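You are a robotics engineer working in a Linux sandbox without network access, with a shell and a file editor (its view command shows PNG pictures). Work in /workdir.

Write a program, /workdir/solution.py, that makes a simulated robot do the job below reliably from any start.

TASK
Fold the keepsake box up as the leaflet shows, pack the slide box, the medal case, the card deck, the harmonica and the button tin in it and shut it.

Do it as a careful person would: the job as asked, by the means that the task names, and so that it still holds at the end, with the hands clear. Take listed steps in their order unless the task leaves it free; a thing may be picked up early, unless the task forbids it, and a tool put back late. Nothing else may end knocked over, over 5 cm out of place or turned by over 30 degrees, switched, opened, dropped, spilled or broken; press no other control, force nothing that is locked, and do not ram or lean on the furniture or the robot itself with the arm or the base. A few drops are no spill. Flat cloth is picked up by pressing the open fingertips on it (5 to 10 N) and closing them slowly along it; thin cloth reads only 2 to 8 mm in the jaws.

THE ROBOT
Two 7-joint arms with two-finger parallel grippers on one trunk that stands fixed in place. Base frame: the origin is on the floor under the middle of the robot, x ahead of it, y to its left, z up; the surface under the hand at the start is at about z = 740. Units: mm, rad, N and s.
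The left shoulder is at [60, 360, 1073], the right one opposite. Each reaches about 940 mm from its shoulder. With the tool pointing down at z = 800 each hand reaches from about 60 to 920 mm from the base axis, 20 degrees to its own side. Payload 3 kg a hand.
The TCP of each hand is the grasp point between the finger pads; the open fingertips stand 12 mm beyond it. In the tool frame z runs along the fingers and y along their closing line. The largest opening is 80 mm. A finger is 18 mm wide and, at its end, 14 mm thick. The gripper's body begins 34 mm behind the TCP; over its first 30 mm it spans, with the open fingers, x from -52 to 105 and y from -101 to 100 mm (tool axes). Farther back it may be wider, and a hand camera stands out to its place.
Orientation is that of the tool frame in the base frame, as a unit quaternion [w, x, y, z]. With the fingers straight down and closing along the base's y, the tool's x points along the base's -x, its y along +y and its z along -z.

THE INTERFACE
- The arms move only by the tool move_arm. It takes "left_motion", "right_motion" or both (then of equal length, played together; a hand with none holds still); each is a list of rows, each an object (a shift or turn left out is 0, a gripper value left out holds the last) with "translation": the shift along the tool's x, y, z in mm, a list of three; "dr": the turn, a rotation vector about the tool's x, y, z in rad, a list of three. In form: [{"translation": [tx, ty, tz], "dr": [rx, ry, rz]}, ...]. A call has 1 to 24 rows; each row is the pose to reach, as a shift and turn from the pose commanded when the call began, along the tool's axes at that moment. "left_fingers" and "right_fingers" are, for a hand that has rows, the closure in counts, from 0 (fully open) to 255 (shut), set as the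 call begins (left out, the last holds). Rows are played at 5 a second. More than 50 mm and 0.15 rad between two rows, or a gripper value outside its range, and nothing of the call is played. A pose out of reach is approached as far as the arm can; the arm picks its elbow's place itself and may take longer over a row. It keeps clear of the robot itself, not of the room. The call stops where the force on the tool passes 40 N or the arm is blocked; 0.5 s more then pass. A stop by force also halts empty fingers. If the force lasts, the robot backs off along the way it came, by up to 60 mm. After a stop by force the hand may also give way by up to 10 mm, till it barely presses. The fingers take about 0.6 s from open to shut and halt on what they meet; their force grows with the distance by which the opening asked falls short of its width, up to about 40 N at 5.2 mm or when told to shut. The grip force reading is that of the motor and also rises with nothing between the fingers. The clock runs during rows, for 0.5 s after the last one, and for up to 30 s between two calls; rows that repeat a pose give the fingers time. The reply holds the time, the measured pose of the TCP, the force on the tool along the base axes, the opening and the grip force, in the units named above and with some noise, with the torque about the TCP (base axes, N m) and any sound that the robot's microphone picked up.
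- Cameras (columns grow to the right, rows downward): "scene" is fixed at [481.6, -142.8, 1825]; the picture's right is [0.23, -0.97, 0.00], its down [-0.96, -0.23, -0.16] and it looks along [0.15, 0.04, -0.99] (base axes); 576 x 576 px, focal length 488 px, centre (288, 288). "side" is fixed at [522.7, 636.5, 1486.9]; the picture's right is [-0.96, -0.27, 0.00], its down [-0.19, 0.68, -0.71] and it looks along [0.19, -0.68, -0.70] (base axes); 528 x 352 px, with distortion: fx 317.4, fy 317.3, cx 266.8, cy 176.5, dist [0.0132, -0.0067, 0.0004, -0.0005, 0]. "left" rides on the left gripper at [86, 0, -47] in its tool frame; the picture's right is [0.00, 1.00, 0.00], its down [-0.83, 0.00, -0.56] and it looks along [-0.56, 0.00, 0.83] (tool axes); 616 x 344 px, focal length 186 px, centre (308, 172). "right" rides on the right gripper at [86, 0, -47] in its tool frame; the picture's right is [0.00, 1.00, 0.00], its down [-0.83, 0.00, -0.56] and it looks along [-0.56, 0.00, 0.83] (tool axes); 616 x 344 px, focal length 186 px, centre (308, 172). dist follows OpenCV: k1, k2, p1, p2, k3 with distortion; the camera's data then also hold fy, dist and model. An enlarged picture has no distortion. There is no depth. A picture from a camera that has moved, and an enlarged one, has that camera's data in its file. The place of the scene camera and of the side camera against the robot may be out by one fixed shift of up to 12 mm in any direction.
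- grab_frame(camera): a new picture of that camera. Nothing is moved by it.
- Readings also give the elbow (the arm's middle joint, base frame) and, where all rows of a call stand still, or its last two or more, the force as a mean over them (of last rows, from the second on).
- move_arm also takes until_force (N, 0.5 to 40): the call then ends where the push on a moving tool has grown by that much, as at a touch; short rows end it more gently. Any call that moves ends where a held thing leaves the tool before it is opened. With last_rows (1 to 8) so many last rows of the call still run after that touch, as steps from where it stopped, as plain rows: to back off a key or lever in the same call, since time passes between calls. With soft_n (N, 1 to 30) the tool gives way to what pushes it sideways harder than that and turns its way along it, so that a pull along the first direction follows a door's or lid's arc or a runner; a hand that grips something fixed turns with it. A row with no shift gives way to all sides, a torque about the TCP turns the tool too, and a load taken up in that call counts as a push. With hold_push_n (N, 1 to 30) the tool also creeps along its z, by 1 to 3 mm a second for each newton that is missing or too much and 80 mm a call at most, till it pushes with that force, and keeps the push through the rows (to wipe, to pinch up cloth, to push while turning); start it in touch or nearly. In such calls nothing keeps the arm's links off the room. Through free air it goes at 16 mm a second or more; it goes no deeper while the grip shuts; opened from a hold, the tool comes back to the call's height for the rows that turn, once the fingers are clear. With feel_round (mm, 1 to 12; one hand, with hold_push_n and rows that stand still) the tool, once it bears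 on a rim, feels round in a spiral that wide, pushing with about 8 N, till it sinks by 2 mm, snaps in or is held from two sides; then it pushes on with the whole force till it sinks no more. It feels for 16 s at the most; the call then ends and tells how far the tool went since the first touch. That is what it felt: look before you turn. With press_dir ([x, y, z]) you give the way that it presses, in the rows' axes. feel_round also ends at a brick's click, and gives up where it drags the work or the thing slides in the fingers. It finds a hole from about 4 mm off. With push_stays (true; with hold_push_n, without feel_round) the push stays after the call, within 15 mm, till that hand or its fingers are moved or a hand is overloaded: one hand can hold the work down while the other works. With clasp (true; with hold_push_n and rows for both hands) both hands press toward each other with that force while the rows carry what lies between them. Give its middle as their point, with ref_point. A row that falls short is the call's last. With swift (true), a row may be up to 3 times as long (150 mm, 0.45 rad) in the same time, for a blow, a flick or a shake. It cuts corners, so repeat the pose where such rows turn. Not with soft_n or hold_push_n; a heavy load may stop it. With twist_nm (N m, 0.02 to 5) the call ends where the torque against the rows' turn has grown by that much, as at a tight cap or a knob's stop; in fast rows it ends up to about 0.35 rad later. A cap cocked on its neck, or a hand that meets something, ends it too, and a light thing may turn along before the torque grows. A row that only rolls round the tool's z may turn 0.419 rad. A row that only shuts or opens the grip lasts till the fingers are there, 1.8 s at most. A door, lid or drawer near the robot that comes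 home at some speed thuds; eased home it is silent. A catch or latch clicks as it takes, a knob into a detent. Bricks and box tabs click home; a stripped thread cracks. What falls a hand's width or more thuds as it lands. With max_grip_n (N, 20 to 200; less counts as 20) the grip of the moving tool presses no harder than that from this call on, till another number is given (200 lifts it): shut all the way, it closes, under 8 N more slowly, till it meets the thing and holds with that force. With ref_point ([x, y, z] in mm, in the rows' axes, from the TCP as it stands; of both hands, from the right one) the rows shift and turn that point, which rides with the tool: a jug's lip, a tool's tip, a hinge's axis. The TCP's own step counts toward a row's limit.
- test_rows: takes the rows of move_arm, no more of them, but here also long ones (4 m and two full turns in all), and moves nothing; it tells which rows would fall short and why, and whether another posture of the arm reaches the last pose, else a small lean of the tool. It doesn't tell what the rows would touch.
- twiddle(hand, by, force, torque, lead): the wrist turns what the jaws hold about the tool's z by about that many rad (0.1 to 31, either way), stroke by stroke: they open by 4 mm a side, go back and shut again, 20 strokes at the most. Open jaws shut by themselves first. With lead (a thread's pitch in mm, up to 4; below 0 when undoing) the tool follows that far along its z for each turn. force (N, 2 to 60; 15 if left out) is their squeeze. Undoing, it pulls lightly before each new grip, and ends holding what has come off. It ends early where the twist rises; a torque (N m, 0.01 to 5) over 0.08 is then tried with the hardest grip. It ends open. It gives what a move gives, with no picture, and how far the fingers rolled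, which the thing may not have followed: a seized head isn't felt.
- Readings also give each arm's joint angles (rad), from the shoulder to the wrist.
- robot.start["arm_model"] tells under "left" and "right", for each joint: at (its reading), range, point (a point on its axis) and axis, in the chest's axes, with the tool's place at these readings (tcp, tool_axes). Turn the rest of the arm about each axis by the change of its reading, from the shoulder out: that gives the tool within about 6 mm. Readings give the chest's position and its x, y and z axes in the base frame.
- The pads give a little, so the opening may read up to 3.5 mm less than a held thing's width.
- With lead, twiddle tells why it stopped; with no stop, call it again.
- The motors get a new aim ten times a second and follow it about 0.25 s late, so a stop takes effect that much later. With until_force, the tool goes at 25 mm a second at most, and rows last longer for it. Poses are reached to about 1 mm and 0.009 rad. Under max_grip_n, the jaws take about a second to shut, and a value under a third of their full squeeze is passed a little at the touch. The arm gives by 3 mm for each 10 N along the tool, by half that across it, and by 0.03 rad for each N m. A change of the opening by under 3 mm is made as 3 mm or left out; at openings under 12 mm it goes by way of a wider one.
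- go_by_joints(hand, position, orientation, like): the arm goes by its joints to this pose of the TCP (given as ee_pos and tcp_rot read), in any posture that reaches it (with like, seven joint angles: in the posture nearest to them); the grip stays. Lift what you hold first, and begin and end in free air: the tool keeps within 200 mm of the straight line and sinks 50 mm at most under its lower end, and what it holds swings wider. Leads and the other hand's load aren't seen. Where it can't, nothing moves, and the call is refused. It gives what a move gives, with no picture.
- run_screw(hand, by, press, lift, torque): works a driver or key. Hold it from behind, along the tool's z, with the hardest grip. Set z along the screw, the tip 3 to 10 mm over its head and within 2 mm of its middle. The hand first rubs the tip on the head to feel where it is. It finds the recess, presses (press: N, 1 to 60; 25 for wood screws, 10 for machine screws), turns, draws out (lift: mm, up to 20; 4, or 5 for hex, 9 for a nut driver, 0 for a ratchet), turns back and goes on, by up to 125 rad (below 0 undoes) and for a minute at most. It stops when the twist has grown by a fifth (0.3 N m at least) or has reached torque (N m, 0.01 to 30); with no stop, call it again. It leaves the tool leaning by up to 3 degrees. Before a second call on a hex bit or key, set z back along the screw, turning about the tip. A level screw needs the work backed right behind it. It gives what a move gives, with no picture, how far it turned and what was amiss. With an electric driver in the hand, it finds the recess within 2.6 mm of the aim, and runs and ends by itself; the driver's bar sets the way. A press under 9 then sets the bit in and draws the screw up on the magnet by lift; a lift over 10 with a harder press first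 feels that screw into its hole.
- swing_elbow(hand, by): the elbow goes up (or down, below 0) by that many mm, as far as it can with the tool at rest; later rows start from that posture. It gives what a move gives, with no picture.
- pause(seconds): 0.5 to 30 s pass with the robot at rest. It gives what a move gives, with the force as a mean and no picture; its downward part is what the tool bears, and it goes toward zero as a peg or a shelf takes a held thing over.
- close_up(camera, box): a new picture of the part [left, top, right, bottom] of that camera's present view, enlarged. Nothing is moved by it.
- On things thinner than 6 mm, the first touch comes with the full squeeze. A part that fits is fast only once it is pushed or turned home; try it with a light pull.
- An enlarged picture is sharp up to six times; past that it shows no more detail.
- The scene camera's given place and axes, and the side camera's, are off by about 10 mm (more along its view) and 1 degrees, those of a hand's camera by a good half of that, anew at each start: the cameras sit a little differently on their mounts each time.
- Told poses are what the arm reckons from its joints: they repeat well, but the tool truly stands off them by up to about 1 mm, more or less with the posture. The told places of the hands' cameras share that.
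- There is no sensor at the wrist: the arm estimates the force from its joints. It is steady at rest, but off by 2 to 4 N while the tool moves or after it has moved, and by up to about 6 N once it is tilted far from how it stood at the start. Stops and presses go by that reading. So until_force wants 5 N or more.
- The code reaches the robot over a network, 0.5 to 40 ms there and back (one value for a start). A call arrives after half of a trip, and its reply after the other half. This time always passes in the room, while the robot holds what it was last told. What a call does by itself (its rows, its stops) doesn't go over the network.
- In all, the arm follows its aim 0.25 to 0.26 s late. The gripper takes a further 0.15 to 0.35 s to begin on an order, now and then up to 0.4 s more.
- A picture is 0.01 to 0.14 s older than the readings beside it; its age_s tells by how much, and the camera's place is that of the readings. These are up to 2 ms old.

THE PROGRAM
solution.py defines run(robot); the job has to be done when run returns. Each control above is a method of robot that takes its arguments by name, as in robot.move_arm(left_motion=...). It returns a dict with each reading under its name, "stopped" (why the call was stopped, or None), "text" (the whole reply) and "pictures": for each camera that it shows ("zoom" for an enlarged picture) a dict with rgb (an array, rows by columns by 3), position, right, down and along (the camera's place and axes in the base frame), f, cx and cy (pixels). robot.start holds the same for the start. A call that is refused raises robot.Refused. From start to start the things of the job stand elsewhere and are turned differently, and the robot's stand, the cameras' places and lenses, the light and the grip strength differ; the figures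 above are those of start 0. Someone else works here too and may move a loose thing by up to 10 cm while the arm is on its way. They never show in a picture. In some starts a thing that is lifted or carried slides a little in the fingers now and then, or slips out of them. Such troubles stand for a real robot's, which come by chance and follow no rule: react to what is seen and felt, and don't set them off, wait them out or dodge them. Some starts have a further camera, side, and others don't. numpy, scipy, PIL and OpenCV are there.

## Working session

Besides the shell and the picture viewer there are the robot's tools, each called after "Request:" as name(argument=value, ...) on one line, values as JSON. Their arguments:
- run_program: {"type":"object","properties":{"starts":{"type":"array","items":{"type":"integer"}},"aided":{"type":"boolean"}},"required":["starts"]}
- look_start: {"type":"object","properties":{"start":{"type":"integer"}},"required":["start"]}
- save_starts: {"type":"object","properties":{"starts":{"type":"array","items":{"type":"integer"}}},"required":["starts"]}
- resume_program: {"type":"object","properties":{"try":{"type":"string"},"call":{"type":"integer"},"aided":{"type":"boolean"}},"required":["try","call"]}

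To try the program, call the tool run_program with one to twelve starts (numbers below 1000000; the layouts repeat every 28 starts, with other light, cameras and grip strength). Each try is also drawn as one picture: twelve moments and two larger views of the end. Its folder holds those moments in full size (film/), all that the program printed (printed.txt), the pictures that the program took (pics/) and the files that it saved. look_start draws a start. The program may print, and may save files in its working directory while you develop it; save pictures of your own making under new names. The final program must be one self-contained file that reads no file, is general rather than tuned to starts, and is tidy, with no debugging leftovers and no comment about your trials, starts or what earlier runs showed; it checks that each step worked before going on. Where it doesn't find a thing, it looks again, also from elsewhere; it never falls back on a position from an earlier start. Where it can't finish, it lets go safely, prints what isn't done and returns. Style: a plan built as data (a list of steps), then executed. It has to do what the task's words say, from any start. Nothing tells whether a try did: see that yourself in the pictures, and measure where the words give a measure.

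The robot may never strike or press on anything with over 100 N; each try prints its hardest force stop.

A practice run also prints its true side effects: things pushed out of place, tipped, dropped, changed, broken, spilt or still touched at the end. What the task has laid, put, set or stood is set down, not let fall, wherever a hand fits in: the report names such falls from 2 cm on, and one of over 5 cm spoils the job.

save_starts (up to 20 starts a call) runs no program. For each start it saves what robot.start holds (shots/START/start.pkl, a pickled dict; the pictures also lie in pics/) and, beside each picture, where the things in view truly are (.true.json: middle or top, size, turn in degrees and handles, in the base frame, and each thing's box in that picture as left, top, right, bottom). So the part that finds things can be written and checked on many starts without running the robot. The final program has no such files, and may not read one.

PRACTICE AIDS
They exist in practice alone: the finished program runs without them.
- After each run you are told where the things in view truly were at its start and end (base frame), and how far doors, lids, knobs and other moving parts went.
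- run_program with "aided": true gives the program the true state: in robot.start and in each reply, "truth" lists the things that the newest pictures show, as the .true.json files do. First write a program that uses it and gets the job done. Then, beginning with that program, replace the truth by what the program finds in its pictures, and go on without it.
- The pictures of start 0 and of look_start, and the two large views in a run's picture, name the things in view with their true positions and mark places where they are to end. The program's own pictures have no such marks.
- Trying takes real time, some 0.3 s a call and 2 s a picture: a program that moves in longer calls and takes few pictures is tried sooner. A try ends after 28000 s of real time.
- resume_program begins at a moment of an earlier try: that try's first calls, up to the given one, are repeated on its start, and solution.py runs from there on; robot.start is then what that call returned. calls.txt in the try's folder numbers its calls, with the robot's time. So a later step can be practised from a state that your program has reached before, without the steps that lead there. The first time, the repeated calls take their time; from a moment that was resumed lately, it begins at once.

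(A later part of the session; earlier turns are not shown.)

```bash
cd /workdir; wc -l src/*.py dev/*.py; cat src/a_base.py src/b_model.py
```

```text
   243 src/a_base.py
   124 src/b_model.py
   239 src/c_vision.py
   107 src/d_things.py
   159 src/e_pinch.py
   374 src/f_job.py
   390 src/g_fold.py
    19 dev/e1.py
    17 dev/e10.py
     7 dev/e11.py
     8 dev/e12.py
     6 dev/e13.py
    21 dev/e14.py
    13 dev/e15.py
    11 dev/e16.py
     6 dev/e17.py
    18 dev/e18.py
    12 dev/e19.py
    22 dev/e2.py
    12 dev/e20.py
    11 dev/e21.py
     9 dev/e22.py
     9 dev/e23.py
    16 dev/e24.py
    17 dev/e25.py
    12 dev/e26.py
    10 dev/e27.py
    18 dev/e28.py
    22 dev/e29.py
    23 dev/e3.py
     4 dev/e30.py
    14 dev/e31.py
    15 dev/e4.py
     8 dev/e5.py
    25 dev/e6.py
    15 dev/e7.py
    13 dev/e8.py
     9 dev/e9.py
    10 dev/ed.py
   396 dev/fold.py
    66 dev/kin.py
   133 dev/lib.py
    22 dev/mk.py
    76 dev/mock.py
    13 dev/mont.py
    53 dev/off.py
     2 dev/trace.py
   231 dev/wrap.py
  3060 total
"""Fold the keepsake box, pack the five keepsakes in it and shut it.

Lengths are in mm, angles in degrees, forces in N. All is worked out for a blank whose lid
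lies to the robot's left; for one that lies the other way round, the room is mirrored.

The blank's own frame has its origin on the table under the middle of the base, x across the
blank (away from the robot) and y along it, from the front wall to the lid.
"""
from collections import namedtuple

import cv2
import numpy as np
from scipy.spatial.transform import Rotation

TABLE = 740.0
HANDS = ('left', 'right')
OTHER = {'left': 'right', 'right': 'left'}
SIDE = {'left': 1, 'right': -1}
SHOULDER = {hand: np.array([60.0, 360.0 * SIDE[hand], 1073.0]) for hand in HANDS}
REACH = 775.0                       # from the shoulder, in plan, with the fingers on the table
DOWN = np.diag([-1.0, 1.0, -1.0])   # fingers down, closing along y, camera toward the robot
UP = np.array([0.0, 0.0, 1.0])
TIP = 11.7                          # the fingertips' end, beyond the TCP
FINGER = 13.5                       # a fingertip's thickness
HALF_FINGER = 8.75                  # half its width


class Stopped(Exception):
    """A move ended short of its goal."""


class GiveUp(Exception):
    """A step could not be done."""


def turn(axis, angle):
    """The rotation by angle about a unit axis."""
    x, y, z = axis
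    cross = np.array([[0, -z, y], [z, 0, -x], [-y, x, 0]], float)
    angle = np.radians(angle)
    return np.eye(3) + np.sin(angle) * cross + (1 - np.cos(angle)) * cross @ cross


def rx(angle):
    return turn((1, 0, 0), angle)


def ry(angle):
    return turn((0, 1, 0), angle)


def rz(angle):
    return turn((0, 0, 1), angle)


def unit(angle):
    return np.array([np.cos(np.radians(angle)), np.sin(np.radians(angle))])


def heading(vector):
    return float(np.degrees(np.arctan2(vector[1], vector[0])))


def wrap(angle, period=360.0):
    return (angle + period / 2) % period - period / 2


def reach(hand, point):
    return float(np.linalg.norm((np.asarray(point)[:2] - SHOULDER[hand][:2])))


def tip_pose(point, rotation, x=0.0, y=0.0):
    """The pose that brings the point (x, y) of the plane of the fingertips to point."""
    return np.asarray(point, float) - rotation @ [x, y, TIP], rotation


def raised(pose, height):
    return pose[0] + UP * height, pose[1]


# ---------------------------------------------------------------------------------- the arms

class Arms:
    """Moves the hands to poses (position, rotation) given in the base frame."""

    def __init__(self, robot):
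        self.robot = robot
        self.reply = robot.start
        self.flip = np.eye(3)
        self.name = {hand: hand for hand in HANDS}
        self.aim = {hand: self.pose(hand) for hand in HANDS}
        self.clicks = 0

    def mirror(self):
        """From now on, see the room mirrored left to right."""
        self.flip = np.diag([1.0, -1.0, 1.0])
        self.name = OTHER
        old = self.aim
        self.aim = {OTHER[hand]: (self.flip @ p, self.flip @ r @ self.flip) for hand, (p, r) in old.items()}

    def read(self, hand, what):
        return self.reply[f'{self.name[hand]}_{what}']

    def pose(self, hand):
        w, x, y, z = self.read(hand, 'tcp_rot')
        rotation = Rotation.from_quat([x, y, z, w]).as_matrix()
        return self.flip @ self.read(hand, 'ee_pos'), self.flip @ rotation @ self.flip

    def force(self, hand):
        return self.flip @ self.read(hand, 'contact_force')

    def gap(self, hand):
        return self.read(hand, 'finger_gap')

    def call(self, control, **options):
        self.reply = getattr(self.robot, control)(**options)
        self.clicks += str(self.reply.get('heard', '')).count('click')

    def pause(self, seconds):
        self.call('pause', seconds=seconds)

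    def picture(self, hand):
        """A picture from the hand at rest in free air."""
        self.pause(0.5)
        self.aim[hand] = self.pose(hand)
        return self.robot.grab_frame(camera=self.name[hand])['pictures'][self.name[hand]]

    def play(self, hand, poses, gap=None, **options):
        """One call of move_arm, with a row for each pose."""
        name = self.name[hand]
        if gap is not None:
            options[f'{name}_fingers'] = int(round(255 * (1 - np.clip(gap, 0, 80) / 80)))
        for _ in range(4):
            origin, axes = self.aim[hand]
            rows = [{'translation': (self.flip @ axes.T @ (p - origin)).tolist(),
                     'dr': Rotation.from_matrix(self.flip @ axes.T @ r @ self.flip).as_rotvec().tolist()}
                    for p, r in poses]
            self.call('move_arm', **{f'{name}_motion': rows}, **options)
            why = self.reply['stopped']
            if not why and any(key.startswith(name) and 'out of reach' in key for key in self.reply):
                why = 'out of reach'
            if not why:
                self.aim[hand] = poses[-1]
                return
            here = self.aim[hand] = self.pose(hand)
            if 'held thing left' not in why:
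                break
            nearest = np.argmin([np.linalg.norm(p - here[0]) + 100 * np.linalg.norm(r - here[1]) for p, r in poses])
            poses = poses[nearest:]
        raise Stopped(why)

    def move(self, hand, poses, gap=None, step=40.0, swing=7.5, **options):
        """Go through the poses in straight lines, in rows of at most step mm and swing degrees."""
        rows = []
        p0, r0 = self.aim[hand]
        for p, r in poses:
            spin = Rotation.from_matrix(r0.T @ r).as_rotvec()
            span = max(np.linalg.norm(p - p0) / step, np.degrees(np.linalg.norm(spin)) / swing)
            count = max(1, int(np.ceil(span - 1e-6)))
            for part in np.arange(1, count + 1) / count:
                rows.append((p0 + (p - p0) * part, r0 @ Rotation.from_rotvec(spin * part).as_matrix()))
            p0, r0 = p, r
        for first in range(0, len(rows), 24):
            self.play(hand, rows[first:first + 24], gap, **options)

    def shift(self, hand, offset, gap=None, **options):
        p, r = self.aim[hand]
        self.move(hand, [(p + offset, r)], gap, **options)

    def grip(self, hand, gap, rows=4, **options):
        """Open or shut the fingers. A jolt as they meet something is no reason to stop."""
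        pose = self.aim[hand]
        try:
            self.play(hand, [pose] * rows, gap, **options)
        except Stopped:
            self.play(hand, [pose] * rows, gap, **options)

    def touch(self, hand, pose, force=7):
        """Go slowly to pose; True if the hand met something on the way."""
        try:
            self.move(hand, [pose], step=5, until_force=force)
        except Stopped:
            return True
        return False

    def inward(self, hand):
        way = (SHOULDER[hand] - self.aim[hand][0]) * [1, 1, 0]
        return way / np.linalg.norm(way)

    def trim(self, hand, wanted, limit):
        """The shift that brings the force on the tool toward wanted, given how the arm yields."""
        shift = (self.force(hand) - wanted) * [0.13, 0.13, 0.3]
        shift -= 0.22 * shift[2] * self.inward(hand)
        return shift * min(1.0, limit / (np.linalg.norm(shift) + 1e-9))

    def bear(self, hand, wanted, limit=3.5, steps=12):
        """Sink in small steps till the force on the tool is as wanted."""
        for _ in range(steps):
            if self.force(hand)[2] > wanted[2] - 2:
                return
            self.shift(hand, self.trim(hand, wanted, limit))

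    def keep_pressing(self, hand, force):
        """Press down on what lies just under the fingertips, till the hand is moved again."""
        way = 0.15 * self.inward(hand) - UP
        way = self.flip @ self.aim[hand][1].T @ way / np.linalg.norm(way)
        self.play(hand, [self.aim[hand]] * 8, hold_push_n=force, press_dir=way.tolist(), push_stays=True)

    def rise(self, hand, height, gap=None):
        """Go straight up out of a contact."""
        self.shift(hand, UP * height, gap)
        self.aim[hand] = self.pose(hand)

    def lift(self, hand, height, gap=None):
        """Rise till the TCP is at least height above the table."""
        rise = TABLE + height - self.aim[hand][0][2]
        if rise > 1:
            self.shift(hand, UP * rise, gap)

    def travel(self, hand, pose, gap=None, height=105.0):
        """Go to pose over the top of everything, turning the wrist by way of its middle."""
        p0, r0 = self.aim[hand]
        p1, r1 = pose
        way = []
        if p0[2] < TABLE + height - 1:
            self.lift(hand, height)
            p0 = self.aim[hand][0]
        above = np.append(p1[:2], max(p1[2], TABLE + height))
        start, end = heading(-r0[:, 0]), heading(-r1[:, 0])
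        if abs(end - start) > 130:
            way.append(((p0 + above) / 2, rz((start + end) / 2) @ DOWN))
        way.append((above, r1))
        if above[2] > p1[2]:
            way.append(pose)
        self.move(hand, way, gap)

    def park(self, hand):
        """Wait to the side, where the other arm has room."""
        pose = np.array([450.0, 520.0 * SIDE[hand], TABLE + 220]), DOWN
        if np.linalg.norm(self.aim[hand][0] - pose[0]) > 5:
            self.travel(hand, pose, height=130)


# --------------------------------------------------------------------------------- the blank

Panel = namedtuple('Panel', 'parent hinge out length pieces')     # the pieces are convex outlines


def both_halves(half):
    return half + [(-x, y) for x, y in reversed(half)]


def cut_blank():
    """The panels of the flat blank, each after the one that it hangs on."""
    def strip(parent, start, end, half_widths, *more):
        outline = both_halves(list(zip(half_widths, (start, end))))
        return Panel(parent, (0, start), (0, np.sign(end)), abs(end - start), [outline, *more])

    tabs = [[(s * 38, -212), (s * 73, -212), (s * 73, -217), (s * 38, -217)] for s in (-1, 1)]
    panels = {
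        'base': Panel(None, None, None, None, [both_halves([(101.6, -106.5), (101.6, 106.5)])]),
        'front wall': strip('base', -106.5, -157.6, (101.6, 101.6)),
        'wall top': strip('front wall', -157.6, -164.1, (98.8, 98.8)),
        'inner wall': strip('wall top', -164.1, -214.0, (99.0, 96.2), *tabs),
        'back wall': strip('base', 106.5, 157.6, (101.6, 101.6)),
        'lid': strip('back wall', 157.6, 360.5, (97.0, 97.0)),
        'flap': strip('lid', 360.5, 404.6, (93.0, 80.5)),
    }
    for name, s in (('near', -1), ('far', 1)):
        side = [(101.6, -103.2), (153.0, -103.2), (153.0, 103.2), (101.6, 103.2)]
        panels[f'{name} side'] = Panel('base', (s * 101.6, 0), (s, 0), 51.4, [[(s * x, y) for x, y in side]])
        for end, e in (('front', -1), ('back', 1)):
            ear = [(104.8, 103.2), (150.8, 103.2), (150.8, 144.0), (140.5, 163.0), (104.8, 163.0)]
            panels[f'{name} {end} ear'] = Panel(f'{name} side', (s * 127, e * 103.2), (0, e), 59.8,
                                                [[(s * x, e * y) for x, y in ear]])
        wing = [(97.0, 163.0), (114.0, 171.5), (129.0, 190.0), (140.2, 212.0), (140.2, 338.5), (97.0, 355.5)]
        panels[f'{name} wing'] = Panel('lid', (s * 97, 240), (s, 0), 43.2, [[(s * x, y) for x, y in wing]])
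    return panels


PANELS = cut_blank()
HINGES = [name for name, panel in PANELS.items() if panel.parent]
INDEX = {name: 3 + i for i, name in enumerate(HINGES)}     # a state is x, y, yaw and the hinges' angles
HALF_CARD = 1.5


def rim(outline, spacing=9.0):
    """Points round a panel's outline, the outline's direction at each, and which are corners."""
    corners = np.array([(x, y, 0.0) for x, y in outline])
    points, ways, is_corner = [], [], []
    for a, b in zip(corners, np.roll(corners, -1, axis=0)):
        length = np.linalg.norm(b - a)
        count = max(2, int(round(length / spacing)))
        points += [a + (b - a) * i / count for i in range(count)]
        ways += [(b - a) / length] * count
        is_corner += [True] + [False] * (count - 1)
    return np.array(points), np.array(ways), np.array(is_corner)


RIMS = [(i, rim(outline)) for i, panel in enumerate(PANELS.values()) for outline in panel.pieces]
RIM_POINT, RIM_WAY, RIM_CORNER = (np.concatenate(part) for part in zip(*(parts for _, parts in RIMS)))
RIM_PANEL = np.concatenate([np.full(len(parts[0]), i) for i, parts in RIMS])
RIM_PARTS = np.split(np.arange(len(RIM_POINT)), np.cumsum([len(parts[0]) for _, parts in RIMS])[:-1])


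def unfold(state):
    """Where each panel lies: its rotation and its offset, as two arrays."""
    placed = {'base': (rz(state[2]), np.array([state[0], state[1], TABLE + HALF_CARD]))}
    for name in HINGES:
        panel = PANELS[name]
        rotation, offset = placed[panel.parent]
        angle = state[INDEX[name]]
        if angle:
            fold = turn((panel.out[1], -panel.out[0], 0), angle)
            hinge = np.array([*panel.hinge, 0.0])
            rotation, offset = rotation @ fold, offset + rotation @ (hinge - fold @ hinge)
        placed[name] = rotation, offset
    return tuple(np.array(part) for part in zip(*placed.values()))


def place(frames, points, panels):
    rotations, offsets = frames
    return np.einsum('nij,nj->ni', rotations[panels], points) + offsets[panels]


def faces(state):
    """The rim points of the card's lower and upper faces."""
    frames = unfold(state)
    middle = place(frames, RIM_POINT, RIM_PANEL)
    normal = HALF_CARD * frames[0][RIM_PANEL, :, 2]
    return np.stack([middle - normal, middle + normal])


def distance_to_blank(points, pose):
    """The least distance, in plan, from the points to a flat blank at pose."""
    local = (points - pose[:2]) @ rz(pose[2])[:2, :2]
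    return min(np.linalg.norm(np.maximum(abs(local - middle) - half, 0), axis=1).min()
               for middle, half in (((0, 0), (153, 160)), ((0, 257), (140, 93)), ((0, 93.5), (97, 309.5))))


class Blank:
    """What is known of the blank: where it lies and how far each crease is bent."""

    def __init__(self):
        self.state = np.zeros(3 + len(HINGES))

    def __getitem__(self, hinge):
        return float(self.state[INDEX[hinge]])

    def __setitem__(self, hinge, angle):
        self.state[INDEX[hinge]] = angle

    @property
    def yaw(self):
        return float(self.state[2])

    @property
    def axes(self):
        return rz(self.yaw)

    def point(self, x, y, z=0.0):
        return np.array([self.state[0], self.state[1], TABLE]) + self.axes @ [x, y, z]

    def local(self, points):
        return (points - self.point(0, 0)) @ self.axes
```

```bash
cd /workdir; cat src/c_vision.py
```

```text
# ---------------------------------------------------------------------------------- the eyes

NEAR = 20.0                          # what lies nearer to a camera's plane than this is not drawn
CARD_WARMTH, CARD_GREEN = 0.54, 0.07    # the colour of card


class Camera:
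    """A hand's camera: how it sits off its told place, and its colour cast."""

    def __init__(self):
        self.mount = np.zeros(6)
        self.cast = np.zeros(2)


class View:
    """A picture of a hand's camera, with its colours as warmth (red over blue) and green."""

    def __init__(self, picture, camera, flip, tool, gap, load=()):
        self.camera = camera
        self.origin = flip @ picture['position']
        self.axes = np.array([picture['right'], picture['down'], picture['along']]) @ flip
        self.f = picture['f']
        self.centre = np.array([picture['cx'], picture['cy']]) - 0.5
        smooth = cv2.GaussianBlur(np.asarray(picture['rgb'], np.float32), (0, 0), 0.7)
        red, green, blue = np.moveaxis(np.log(smooth + 4), 2, 0)
        self.hues = red - blue, green - (red + blue) / 2
        self.shape = red.shape
        self.free = ~self.hidden(tool, gap, load)
        self.classify()

    def classify(self):
        self.warmth, self.green = (hue - np.float32(cast) for hue, cast in zip(self.hues, self.camera.cast))
        self.card = (self.warmth > 0.3) & (self.green > -0.02) & (self.green < 0.22) & self.free
        self.table = (self.warmth < -0.04) & (self.green > -0.015) & (self.green < 0.14) & self.free
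        evidence = np.where(self.card, 1, np.where(self.table, -1, -0.4 * self.free)).astype(np.float32)
        self.evidence = cv2.resize(evidence, None, fx=0.5, fy=0.5, interpolation=cv2.INTER_AREA)

    def balance(self, state):
        """Take the camera's colour cast from the card of the blank."""
        on_blank = (self.draw(faces(state)) > 0) & self.card
        if on_blank.sum() > 500:
            self.camera.cast = np.array([np.median(hue[on_blank]) for hue in self.hues]) - [CARD_WARMTH, CARD_GREEN]
            self.classify()

    def hidden(self, tool, gap, load):
        """The part of the picture that the hand's own fingers, and its load, may hide."""
        parts = [[(x, side * (gap / 2 + y), z) for x in (-14, 14) for y, z in ((-4, 16), (18, 16), (-4, -40), (34, -40))]
                 for side in (-1, 1)]
        mask = np.zeros(self.shape, np.uint8)
        for corners in parts + [load]:
            self.fill(mask, self.project(tool[0] + np.reshape(corners, (-1, 3)) @ tool[1].T)[0])
        return mask > 0

    def lens(self, mount=None):
        mount = self.camera.mount if mount is None else mount
        axes = Rotation.from_rotvec(mount[3:], degrees=True).as_matrix() @ self.axes
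        return self.origin + mount[:3] @ self.axes, axes

    def project(self, points, mount=None):
        """The pixels of points, and whether each lies before the camera."""
        origin, axes = self.lens(mount)
        local = (points - origin) @ axes.T
        return self.centre + self.f * local[..., :2] / np.maximum(local[..., 2:], NEAR), local[..., 2] > NEAR

    def ground(self, pixels, height=0.0):
        """The points at that height over the table which show at pixels."""
        origin, axes = self.lens()
        rays = np.insert((pixels - self.centre) / self.f, 2, 1.0, axis=-1) @ axes
        return origin + rays * (TABLE + height - origin[2]) / np.minimum(rays[..., 2:], -0.05)

    @staticmethod
    def fill(mask, pixels):
        if len(pixels) > 2:
            cv2.fillConvexPoly(mask, cv2.convexHull(np.int32(np.clip(pixels, -1900, 1900) * 16)), 1, shift=4)

    @staticmethod
    def sample(image, pixels):
        pixels = np.float32(pixels).reshape(len(pixels), -1, 2)
        return cv2.remap(np.float32(image), pixels[..., 0], pixels[..., 1], cv2.INTER_LINEAR)

    def draw(self, points, scale=1.0):
        """The blank's silhouette, from the rim points of its two faces."""
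        pixels, seen = self.project(points)
        pixels = (pixels + 0.5) * scale - 0.5
        mask = np.zeros(np.int32(np.multiply(self.shape, scale)), np.uint8)
        for part in RIM_PARTS:
            self.fill(mask, pixels[:, part][seen[:, part]])
        return mask

    def overlap(self, points):
        """How well the silhouette covers what looks like card, and nothing else."""
        return float((self.evidence * self.draw(points, 0.5)).sum())

    def outline(self, state, search):
        """Rim points on the silhouette, each with the edge that the picture shows near it."""
        points = faces(state)
        mask = self.draw(points)
        pixels, seen = self.project(points)
        middle = pixels.mean(axis=0)
        frames = unfold(state)
        way = self.project(place(frames, RIM_POINT + RIM_WAY, RIM_PANEL))[0] - self.project(points.mean(axis=0))[0]
        normal = way[:, ::-1] * [1, -1] / (np.linalg.norm(way, axis=1, keepdims=True) + 1e-9)
        spread = abs(((pixels[1] - middle) * normal).sum(axis=1, keepdims=True))
        covered = [self.sample(mask, middle + s * (spread + 2.5) * normal)[:, 0] > 0.05 for s in (1, -1)]
        normal[covered[0]] *= -1
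        upper = ((pixels[1] - pixels[0]) * normal).sum(axis=1) > 0
        edge = np.where(upper[:, None], pixels[1], pixels[0])
        inside = ((edge > search + 3) & (edge < np.array(self.shape[::-1]) - search - 4)).all(axis=1)
        keep = np.flatnonzero(seen.all(axis=0) & inside & (covered[0] != covered[1]) & ~RIM_CORNER)
        offsets = np.arange(-search - 2, search + 2.1, 0.5)
        line = edge[keep, None] + offsets[:, None] * normal[keep, None]
        if len(keep):
            free = self.sample(self.free, line).min(axis=1) > 0.5
            keep, line = keep[free], line[free]
        if not len(keep):
            return None
        warmth, card = self.sample(self.warmth, line), self.sample(self.card, line)
        level = warmth - (CARD_WARMTH + np.clip(warmth[:, 4:].min(axis=1, keepdims=True), -0.35, 0.15)) / 2
        crossing = (level[:, 3:-4] > 0) & (level[:, 4:-3] <= 0) & (card[:, :-7] > 0.5) & (card[:, 7:] < 0.5)
        best = np.where(crossing, abs(offsets[3:-4] + 0.25), 99).argmin(axis=1) + 3
        row = np.arange(len(keep))
        a, b = level[row, best], level[row, best + 1]
        offset = offsets[best] + 0.5 * a / np.maximum(a - b, 1e-6)
        found = crossing.any(axis=1)
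        local = RIM_POINT[keep] + np.where(upper[keep], HALF_CARD, -HALF_CARD)[:, None] * UP
        return Edges(self, local, RIM_PANEL[keep], normal[keep],
                     (edge[keep] * normal[keep]).sum(axis=1) + np.where(found, offset, 0), found)


class Edges(namedtuple('Edges', 'view points panels normals levels found')):
    def misfit(self, frames, mount=None):
        """By how many pixels the edges seen lie outside the model's."""
        pixels, _ = self.view.project(place(frames, self.points, self.panels), mount)
        return self.levels - (pixels * self.normals).sum(axis=1)


def ascend(score, start, steps, halvings):
    """A nearby maximum of score, by trying each of the steps both ways, then smaller ones."""
    best, top = np.array(start, float), score(start)
    for scale in 0.5 ** np.arange(halvings + 1):
        for _ in range(12):
            before = top
            for step in steps:
                for sign in (scale, -scale):
                    value = score(best + sign * step)
                    if value > top:
                        best, top = best + sign * step, value
                        break
            if top == before:
                break
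    return best, top


def coarse_pose(views, state, step, halvings):
    """Shift and turn the blank till its silhouette covers the card."""
    local = (faces(state) - [state[0], state[1], 0]) @ rz(state[2])

    def score(pose):
        points = local @ rz(pose[2]).T + [pose[0], pose[1], 0]
        return sum(view.overlap(points) for view in views)

    along = unit(state[2])
    steps = [np.array([step, 0, 0]), np.array([0, step, 0]), np.array([0, 0, step / 4]),
             np.array([*(along * step), step / 4])]
    pose, top = ascend(score, state[:3], steps, halvings)
    return np.concatenate([pose, state[3:]]), top


def coarse_angle(views, state, hinge, low, high):
    """The hinge's angle at which the silhouette covers the card best."""
    def bent(angle):
        trial = state.copy()
        trial[INDEX[hinge]] = angle
        return trial

    def score(angle):
        points = faces(bent(angle))
        return sum(view.overlap(points) for view in views) - 0.05 * abs(angle - state[INDEX[hinge]])

    return bent(max(np.arange(low, high + 1, 4.0), key=score))


def fine_fit(views, state, doubt, camera=None):
    """Fit the state, which is known to within doubt, to the edges; given a camera, its mount too.

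    Returns the state and the share of the silhouette that fits.
    """
    size = len(state)
    values = np.concatenate([state, camera.mount if camera else np.zeros(6)])
    prior = np.concatenate([state, np.zeros(6)])
    doubt = np.concatenate([doubt, [6, 6, 6, 1, 1, 1] if camera else np.zeros(6)])
    free = np.flatnonzero(doubt)
    share = 0.0

    def misfit(edges, values):
        frames = unfold(values[:size])
        return np.concatenate([e.misfit(frames, values[size:] if camera else None) for e in edges])

    for search in (7, 5, 3, 3):
        edges = [e for e in (view.outline(values[:size], search) for view in views) if e]
        if not edges:
            return values[:size], 0.0
        found = np.concatenate([e.found for e in edges])
        error = misfit(edges, values)
        slopes = np.stack([error - misfit(edges, values + 0.1 * np.eye(len(values))[i]) for i in free], axis=1) / 0.1
        change = np.zeros(len(free))
        for scale in (search / 2, search / 4, search / 4):
            weights = found / (1 + ((error - slopes @ change) / scale) ** 2) ** 2
            change = np.linalg.solve((slopes.T * weights) @ slopes + np.diag(doubt[free] ** -2.0),
                                     (slopes.T * weights) @ error + (prior - values)[free] / doubt[free] ** 2)
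        values[free] += change
        if camera:
            camera.mount = values[size:].copy()
        share = float((found & (abs(error - slopes @ change) < 1.2)).sum() / max(len(found), 30))
    return values[:size], share


def pose_doubt(shift=30.0, spin=10.0):
    return np.concatenate([[shift, shift, spin], np.zeros(len(HINGES))])


def search_blank(views, state):
    """Look for the blank all over the views, however it is turned."""
    pixels = [np.argwhere(view.card[::4, ::4])[:, ::-1] * 4.0 for view in views]
    points = np.concatenate([view.ground(p) for view, p in zip(views, pixels)])
    points = points[(abs(points[:, 0] - 650) < 300) & (abs(points[:, 1]) < 600)]
    if len(points) < 50:
        return state, 0.0
    trials = []
    for yaw in range(0, 360, 30):
        trial = state.copy()
        trial[:3] = *(np.median(points, axis=0) - rz(yaw) @ [0, 90, 0])[:2], yaw
        trials.append(coarse_pose(views, trial, 40.0, 1))
    best = sorted(trials, key=lambda trial: -trial[1])[:4]
    state = max((coarse_pose(views, trial[0], 10.0, 1) for trial in best), key=lambda trial: trial[1])[0]
    state[2] = wrap(state[2])
    return fine_fit(views, state, pose_doubt())
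```

```bash
cd /workdir; cat src/d_things.py src/e_pinch.py
```

```text
# ----------------------------------------------------------------------------- the keepsakes

Thing = namedtuple('Thing', 'length width height spot')     # spot: x, y and yaw in the box
THINGS = {
    'medal case': Thing(70, 44, 20, (43, 42, 90)),
    'harmonica': Thing(100, 27, 19, (-35, 69, 0)),
    'slide box': Thing(75, 54, 21, (38, -39, 90)),
    'card deck': Thing(88, 56, 18, (-39, -35, 0)),
    'button tin': Thing(50, 50, 20, (-41, 24, 90)),
}
COLOURS = {
    'medal case': lambda warmth, green: (warmth < -0.1) & (green + 0.12 * warmth < -0.06),
    'slide box': lambda warmth, green: (warmth > 0.55) & (green > 0.23),
    'card deck': lambda warmth, green: (warmth > 0.45) & (green < -0.17),
    'button tin': lambda warmth, green: (warmth < 0.45) & (green > 0.19),
}


def is_round(name):
    return THINGS[name].length == THINGS[name].width


def radius(name):
    thing = THINGS[name]
    return thing.width / 2 if is_round(name) else float(np.hypot(thing.length, thing.width)) / 2


def body(name, pose, floor=0.0, margin=0.0):
    """The corners of a keepsake that lies at pose (x, y, yaw), floor above the table."""
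    thing = THINGS[name]
    half = np.array([thing.length, thing.width]) / 2 + margin
    if is_round(name):
        ring = [unit(angle) * half for angle in range(0, 360, 20)]
    else:
        ring = [half * signs for signs in ((1, 1), (-1, 1), (-1, -1), (1, -1))]
    corners = np.array([(x, y, z) for z in (0, thing.height) for x, y in ring])
    return corners @ rz(pose[2]).T + [pose[0], pose[1], TABLE + floor]


def footprint(name, pose):
    """Points all over the part of the table that a keepsake covers."""
    thing = THINGS[name]
    grid = np.array([(x, y) for x in np.linspace(-0.5, 0.5, 7) for y in np.linspace(-0.5, 0.5, 5)])
    if is_round(name):
        grid /= np.maximum(1, 2 * np.linalg.norm(grid, axis=1, keepdims=True))
    return grid * [thing.length, thing.width] @ rz(pose[2])[:2, :2].T + pose[:2]


def colour_of(view, name, plain):
    """The pixels that have the keepsake's colour. The harmonica's are those that no other thing has."""
    if name in COLOURS:
        return COLOURS[name](view.warmth, view.green) & view.free
    for other in COLOURS:
        patches = cv2.morphologyEx(np.uint8(colour_of(view, other, plain)), cv2.MORPH_OPEN, np.ones((4, 4)))
        plain = plain | (cv2.dilate(cv2.morphologyEx(patches, cv2.MORPH_CLOSE, np.ones((11, 11))), np.ones((5, 5))) > 0)
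    return ~plain & view.free


def fit_thing(view, name, colour, plain, start, floor):
    """The pose near start at which the keepsake's silhouette covers its colour, and how well."""
    around = view.project(body('button tin', (*start, 0), floor, radius(name) + 10))[0]
    low, high = np.int32(np.clip([around.min(axis=0), around.max(axis=0)], 0, None))
    window = np.s_[low[1]:high[1], low[0]:high[0]]
    colour, plain, free = colour[window], plain[window], view.free[window]
    if not colour.size:
        return None, 0.0
    evidence = np.where(colour, 1, np.where(plain, -1, 0.3 * free)).astype(np.float32)

    def mask(pose, margin=0.0):
        drawn = np.zeros(evidence.shape, np.uint8)
        view.fill(drawn, view.project(body(name, pose, floor, margin))[0] - low)
        return drawn

    def score(pose):
        return float((evidence * mask(pose)).sum())

    steps, yaws = (np.diag([6.0, 6.0, 0])[:2], [0]) if is_round(name) else (np.diag([6.0, 6.0, 12.0]), [0, 45, 90, 135])
    trials = [ascend(score, np.array([*start, yaw]), steps, 1) for yaw in yaws]
    pose, top = ascend(score, max(trials, key=lambda trial: trial[1])[0], steps / 2, 3)
    ring = (mask(pose, 20) > 0) & (mask(pose, 7) == 0) & free
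    area = cv2.contourArea(cv2.convexHull(np.float32(view.project(body(name, pose, floor))[0])))
    if area < 60 or not ring.any():
        return None, 0.0
    return pose, top / area - float(colour[ring].mean()) - float((~plain[ring]).mean())


def find_thing(view, name, state, edge, allowed, floor=0.0):
    """The keepsake's pose in the view, among the places that allowed accepts, and how well it fits."""
    thing = THINGS[name]
    plain = view.table | (view.card & (cv2.dilate(view.draw(faces(state)), np.ones((9, 9))) > 0))
    plain |= view.ground(np.stack(np.indices(view.shape)[::-1], axis=-1))[..., 0] < edge + 3
    colour = colour_of(view, name, plain)
    blobs = cv2.morphologyEx(np.uint8(colour), cv2.MORPH_OPEN, np.ones((2, 2) if name in COLOURS else (4, 4)))
    blobs = cv2.morphologyEx(blobs, cv2.MORPH_CLOSE, np.ones((7, 7) if name in COLOURS else (3, 3)))
    colour = colour | (blobs > 0)
    starts = []
    for contour in cv2.findContours(blobs, cv2.RETR_LIST, cv2.CHAIN_APPROX_NONE)[0]:
        ground = view.ground(cv2.convexHull(contour)[:, 0].astype(float), floor + thing.height / 2)[:, :2]
        size = cv2.contourArea(np.float32(ground)) / (thing.length * thing.width)
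        middle = (ground.min(axis=0) + ground.max(axis=0)) / 2
        if 0.2 < size < 5 and allowed(middle):
            starts.append((abs(np.log(size / 1.5)), middle))
    starts.sort(key=lambda start: start[0])
    fits = [fit_thing(view, name, colour, plain, middle, floor) for _, middle in starts[:5]]
    return max(fits, key=lambda fit: fit[1], default=(None, 0.0))


# ------------------------------------------------------------ raising a panel with one hand

SET = 0.587     # a crease springs back to this share of the angle that it was held at


class Crease:
    """Where a panel's crease lies, and the poses of a hand that closes across it."""

    def __init__(self, blank, name, hand):
        panel = PANELS[name]
        hinge, self.length, self.angle = panel.hinge, panel.length, blank[name]
        if name == 'inner wall':
            hinge, self.length, self.angle = (0, -161), 52.5, self.angle + blank['wall top']
        self.origin = blank.point(*hinge)
        self.out = blank.axes @ [*panel.out, 0]
        self.level = blank.axes @ rz(-90 * SIDE[hand] if panel.out[0] else 0) @ DOWN
        self.outer = np.sign(self.level[:, 1] @ self.out)

    def point(self, out, height):
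        return self.origin + self.out * out + UP * height

    def tilted(self, tilt):
        """The hand's rotation with the outer finger raised by tilt."""
        return turn(np.cross(self.out, UP), tilt) @ self.level

    def pose(self, heel, gap, tilt):
        """The pose with the inner fingertip's far corner at heel."""
        return tip_pose(heel, self.tilted(tilt), y=-self.outer * (gap / 2 + FINGER))

    def above(self, out, height):
        return tip_pose(self.point(out, height), self.level)

    def pinch_for(self, angle, inside, most_tilt):
        """The gap and tilt at which the outer finger holds the panel at angle."""
        along, normal = unit(angle), unit(angle - 90)
        hinge = np.array([inside, -HALF_CARD]) + HALF_CARD * normal
        contact = hinge + (self.length - 6) * along
        width = np.sqrt(contact @ contact - 17.5 ** 2)
        tilt = heading(contact) - heading((width, 17.5))
        if tilt > most_tilt or angle > 90:
            tilt = most_tilt
            pad = 17.5 if angle < 90 + tilt else 0.0
            width = (hinge @ normal - pad * unit(tilt + 90) @ normal) / (unit(tilt) @ normal)
        return float(np.clip(width - FINGER, 0, 80)), tilt + 1


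class Pinch:
    """A hand astride a crease: the inner fingertip holds the blank down, the outer one lifts the panel."""

    def __init__(self, arms, hand, crease, gain):
        self.arms, self.hand, self.crease, self.gain = arms, hand, crease, gain
        self.heel = self.zero = self.tilt = self.width = self.asked = None

    @property
    def gap(self):
        return self.arms.gap(self.hand)

    @property
    def force(self):
        return self.arms.force(self.hand) - self.zero

    @property
    def squeeze(self):
        """The force between the outer pad and the panel's edge."""
        load = np.array([self.force @ self.crease.out, self.force[2]]) @ unit(self.tilt)
        return self.gain * (self.gap - self.asked) + load / 2

    def trim(self, press, pull, limit=2.5):
        return self.arms.trim(self.hand, self.zero + press * UP + pull * self.crease.out, limit)

    def put(self, tilt, width, ask=None, shift=0.0, rows=2, hold=0):
        """Tilt about the heel while the gap becomes width; ask is the gap to order."""
        poses = [self.crease.pose(self.heel + shift * part, self.width + (width - self.width) * part,
                                  self.tilt + (tilt - self.tilt) * part) for part in np.arange(1, rows + 1) / rows]
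        self.tilt, self.width, self.heel = tilt, width, self.heel + shift
        self.asked = self.asked if ask is None else ask
        self.arms.play(self.hand, poses + poses[-1:] * hold, ask)

    def land(self, inside, gap, tilt):
        self.heel, self.tilt, self.width, self.asked = self.crease.point(-inside, 8), tilt, gap, gap
        low = self.crease.pose(self.heel, gap, tilt)
        self.arms.move(self.hand, [raised(low, 45), raised(low, 12), low], gap)
        self.zero = self.arms.force(self.hand)
        self.put(tilt, gap, shift=-5.5 * UP)
        for _ in range(5):
            if self.force[2] > 3.5:
                break
            self.put(tilt, gap, shift=-1.5 * UP)

    def close(self, squeeze, shift):
        more = (squeeze - self.squeeze) / self.gain + self.gap - self.asked
        self.put(self.tilt, self.gap - 0.4, self.gap - max(3.1, more), shift, hold=1)

    def leave(self):
        self.arms.aim[self.hand] = self.arms.pose(self.hand)
        self.arms.shift(self.hand, 10 * UP)
        self.arms.rise(self.hand, 55, gap=80)

    def climb(self, press=27, pull=2):
        """Squeeze the edge of a low panel with the outer pad and tilt the hand, so that friction lifts it."""
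        length, angle = self.crease.length, self.crease.angle
        edge = length * unit(angle)[0] + HALF_CARD * unit(angle)[1]
        inside = min(88.5 - edge, 50)
        span = inside + edge - FINGER
        self.land(inside, min(80, span + 5), -1.6)
        self.put(self.tilt, span, span - 2.5, hold=2)
        for _ in range(4):
            if self.force[2] > press - 4:
                break
            self.put(self.tilt, self.gap, shift=self.trim(press, pull, 4))
        self.close(10, self.trim(press, pull))
        self.put(2, self.gap, shift=self.trim(press, pull), rows=3)
        inside = self.gap + FINGER - edge
        on_pad = np.clip(length * unit(angle)[1] - 3, -1, 16)

        def span_at(tilt):
            height = on_pad + HALF_CARD + inside * unit(tilt)[1]
            return inside * unit(tilt)[0] + np.sqrt(max(length ** 2 - height ** 2, 0))

        def lost(least):
            return self.squeeze < least and on_pad < 9

        for tilt in (5, 8, 11, 14, 17, 20, 22.5, 25, 27.5, 30):
            slack = span_at(self.tilt) - span_at(tilt)
            wanted = np.interp(tilt, [6, 14, 24], [16, 13, 8] if on_pad < 7 else [12, 10, 6]) + 0.85 * self.gain * slack
            for _ in range(3):
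                if self.squeeze > wanted - 2:
                    break
                self.close(wanted, self.trim(press, pull))
                if not lost(3.5):
                    break
            if lost(2.5) or self.gap < 36:
                break
            self.put(tilt, self.gap - slack, shift=self.trim(press, pull), rows=3)
            if lost(2.5):
                break
        if not lost(2.5):
            self.arms.pause(4)
        self.put(self.tilt, self.gap, self.gap + 6, self.trim(press - 8, 0), rows=3)

    def sweep(self, goal, press=16):
        """Hook the outer finger under a raised panel and close the hand till the panel is at goal."""
        length, angle = self.crease.length, self.crease.angle
        inside, most_tilt = length + 10, 22
        if length * unit(angle)[0] > 32 or goal < 126:
            inside, most_tilt, goal = min(50, 86 - length * unit(angle)[0]), 30, min(goal, 124)
        gap, tilt = self.crease.pinch_for(angle, inside, most_tilt)
        self.land(inside, min(80, gap + 10), max(tilt - 4, -1))
        self.put(self.tilt, self.width, shift=self.trim(press, 0, 4))
        for bent in np.linspace(angle, goal, int((goal - angle) / 12) + 2)[1:]:
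            gap, tilt = self.crease.pinch_for(bent, inside, most_tilt)
            self.put(tilt, gap, gap + (press * unit(tilt)[1] / 2 - 4) / self.gain, self.trim(press, 1), rows=3)
        self.arms.pause(4)
        for share in (0.85, 0.7, 0.55):
            gap, _ = self.crease.pinch_for(goal * share, inside, most_tilt)
            self.put(self.tilt, gap + 3, gap + 5, self.trim(press - 5, 0), rows=3)
        return goal
```

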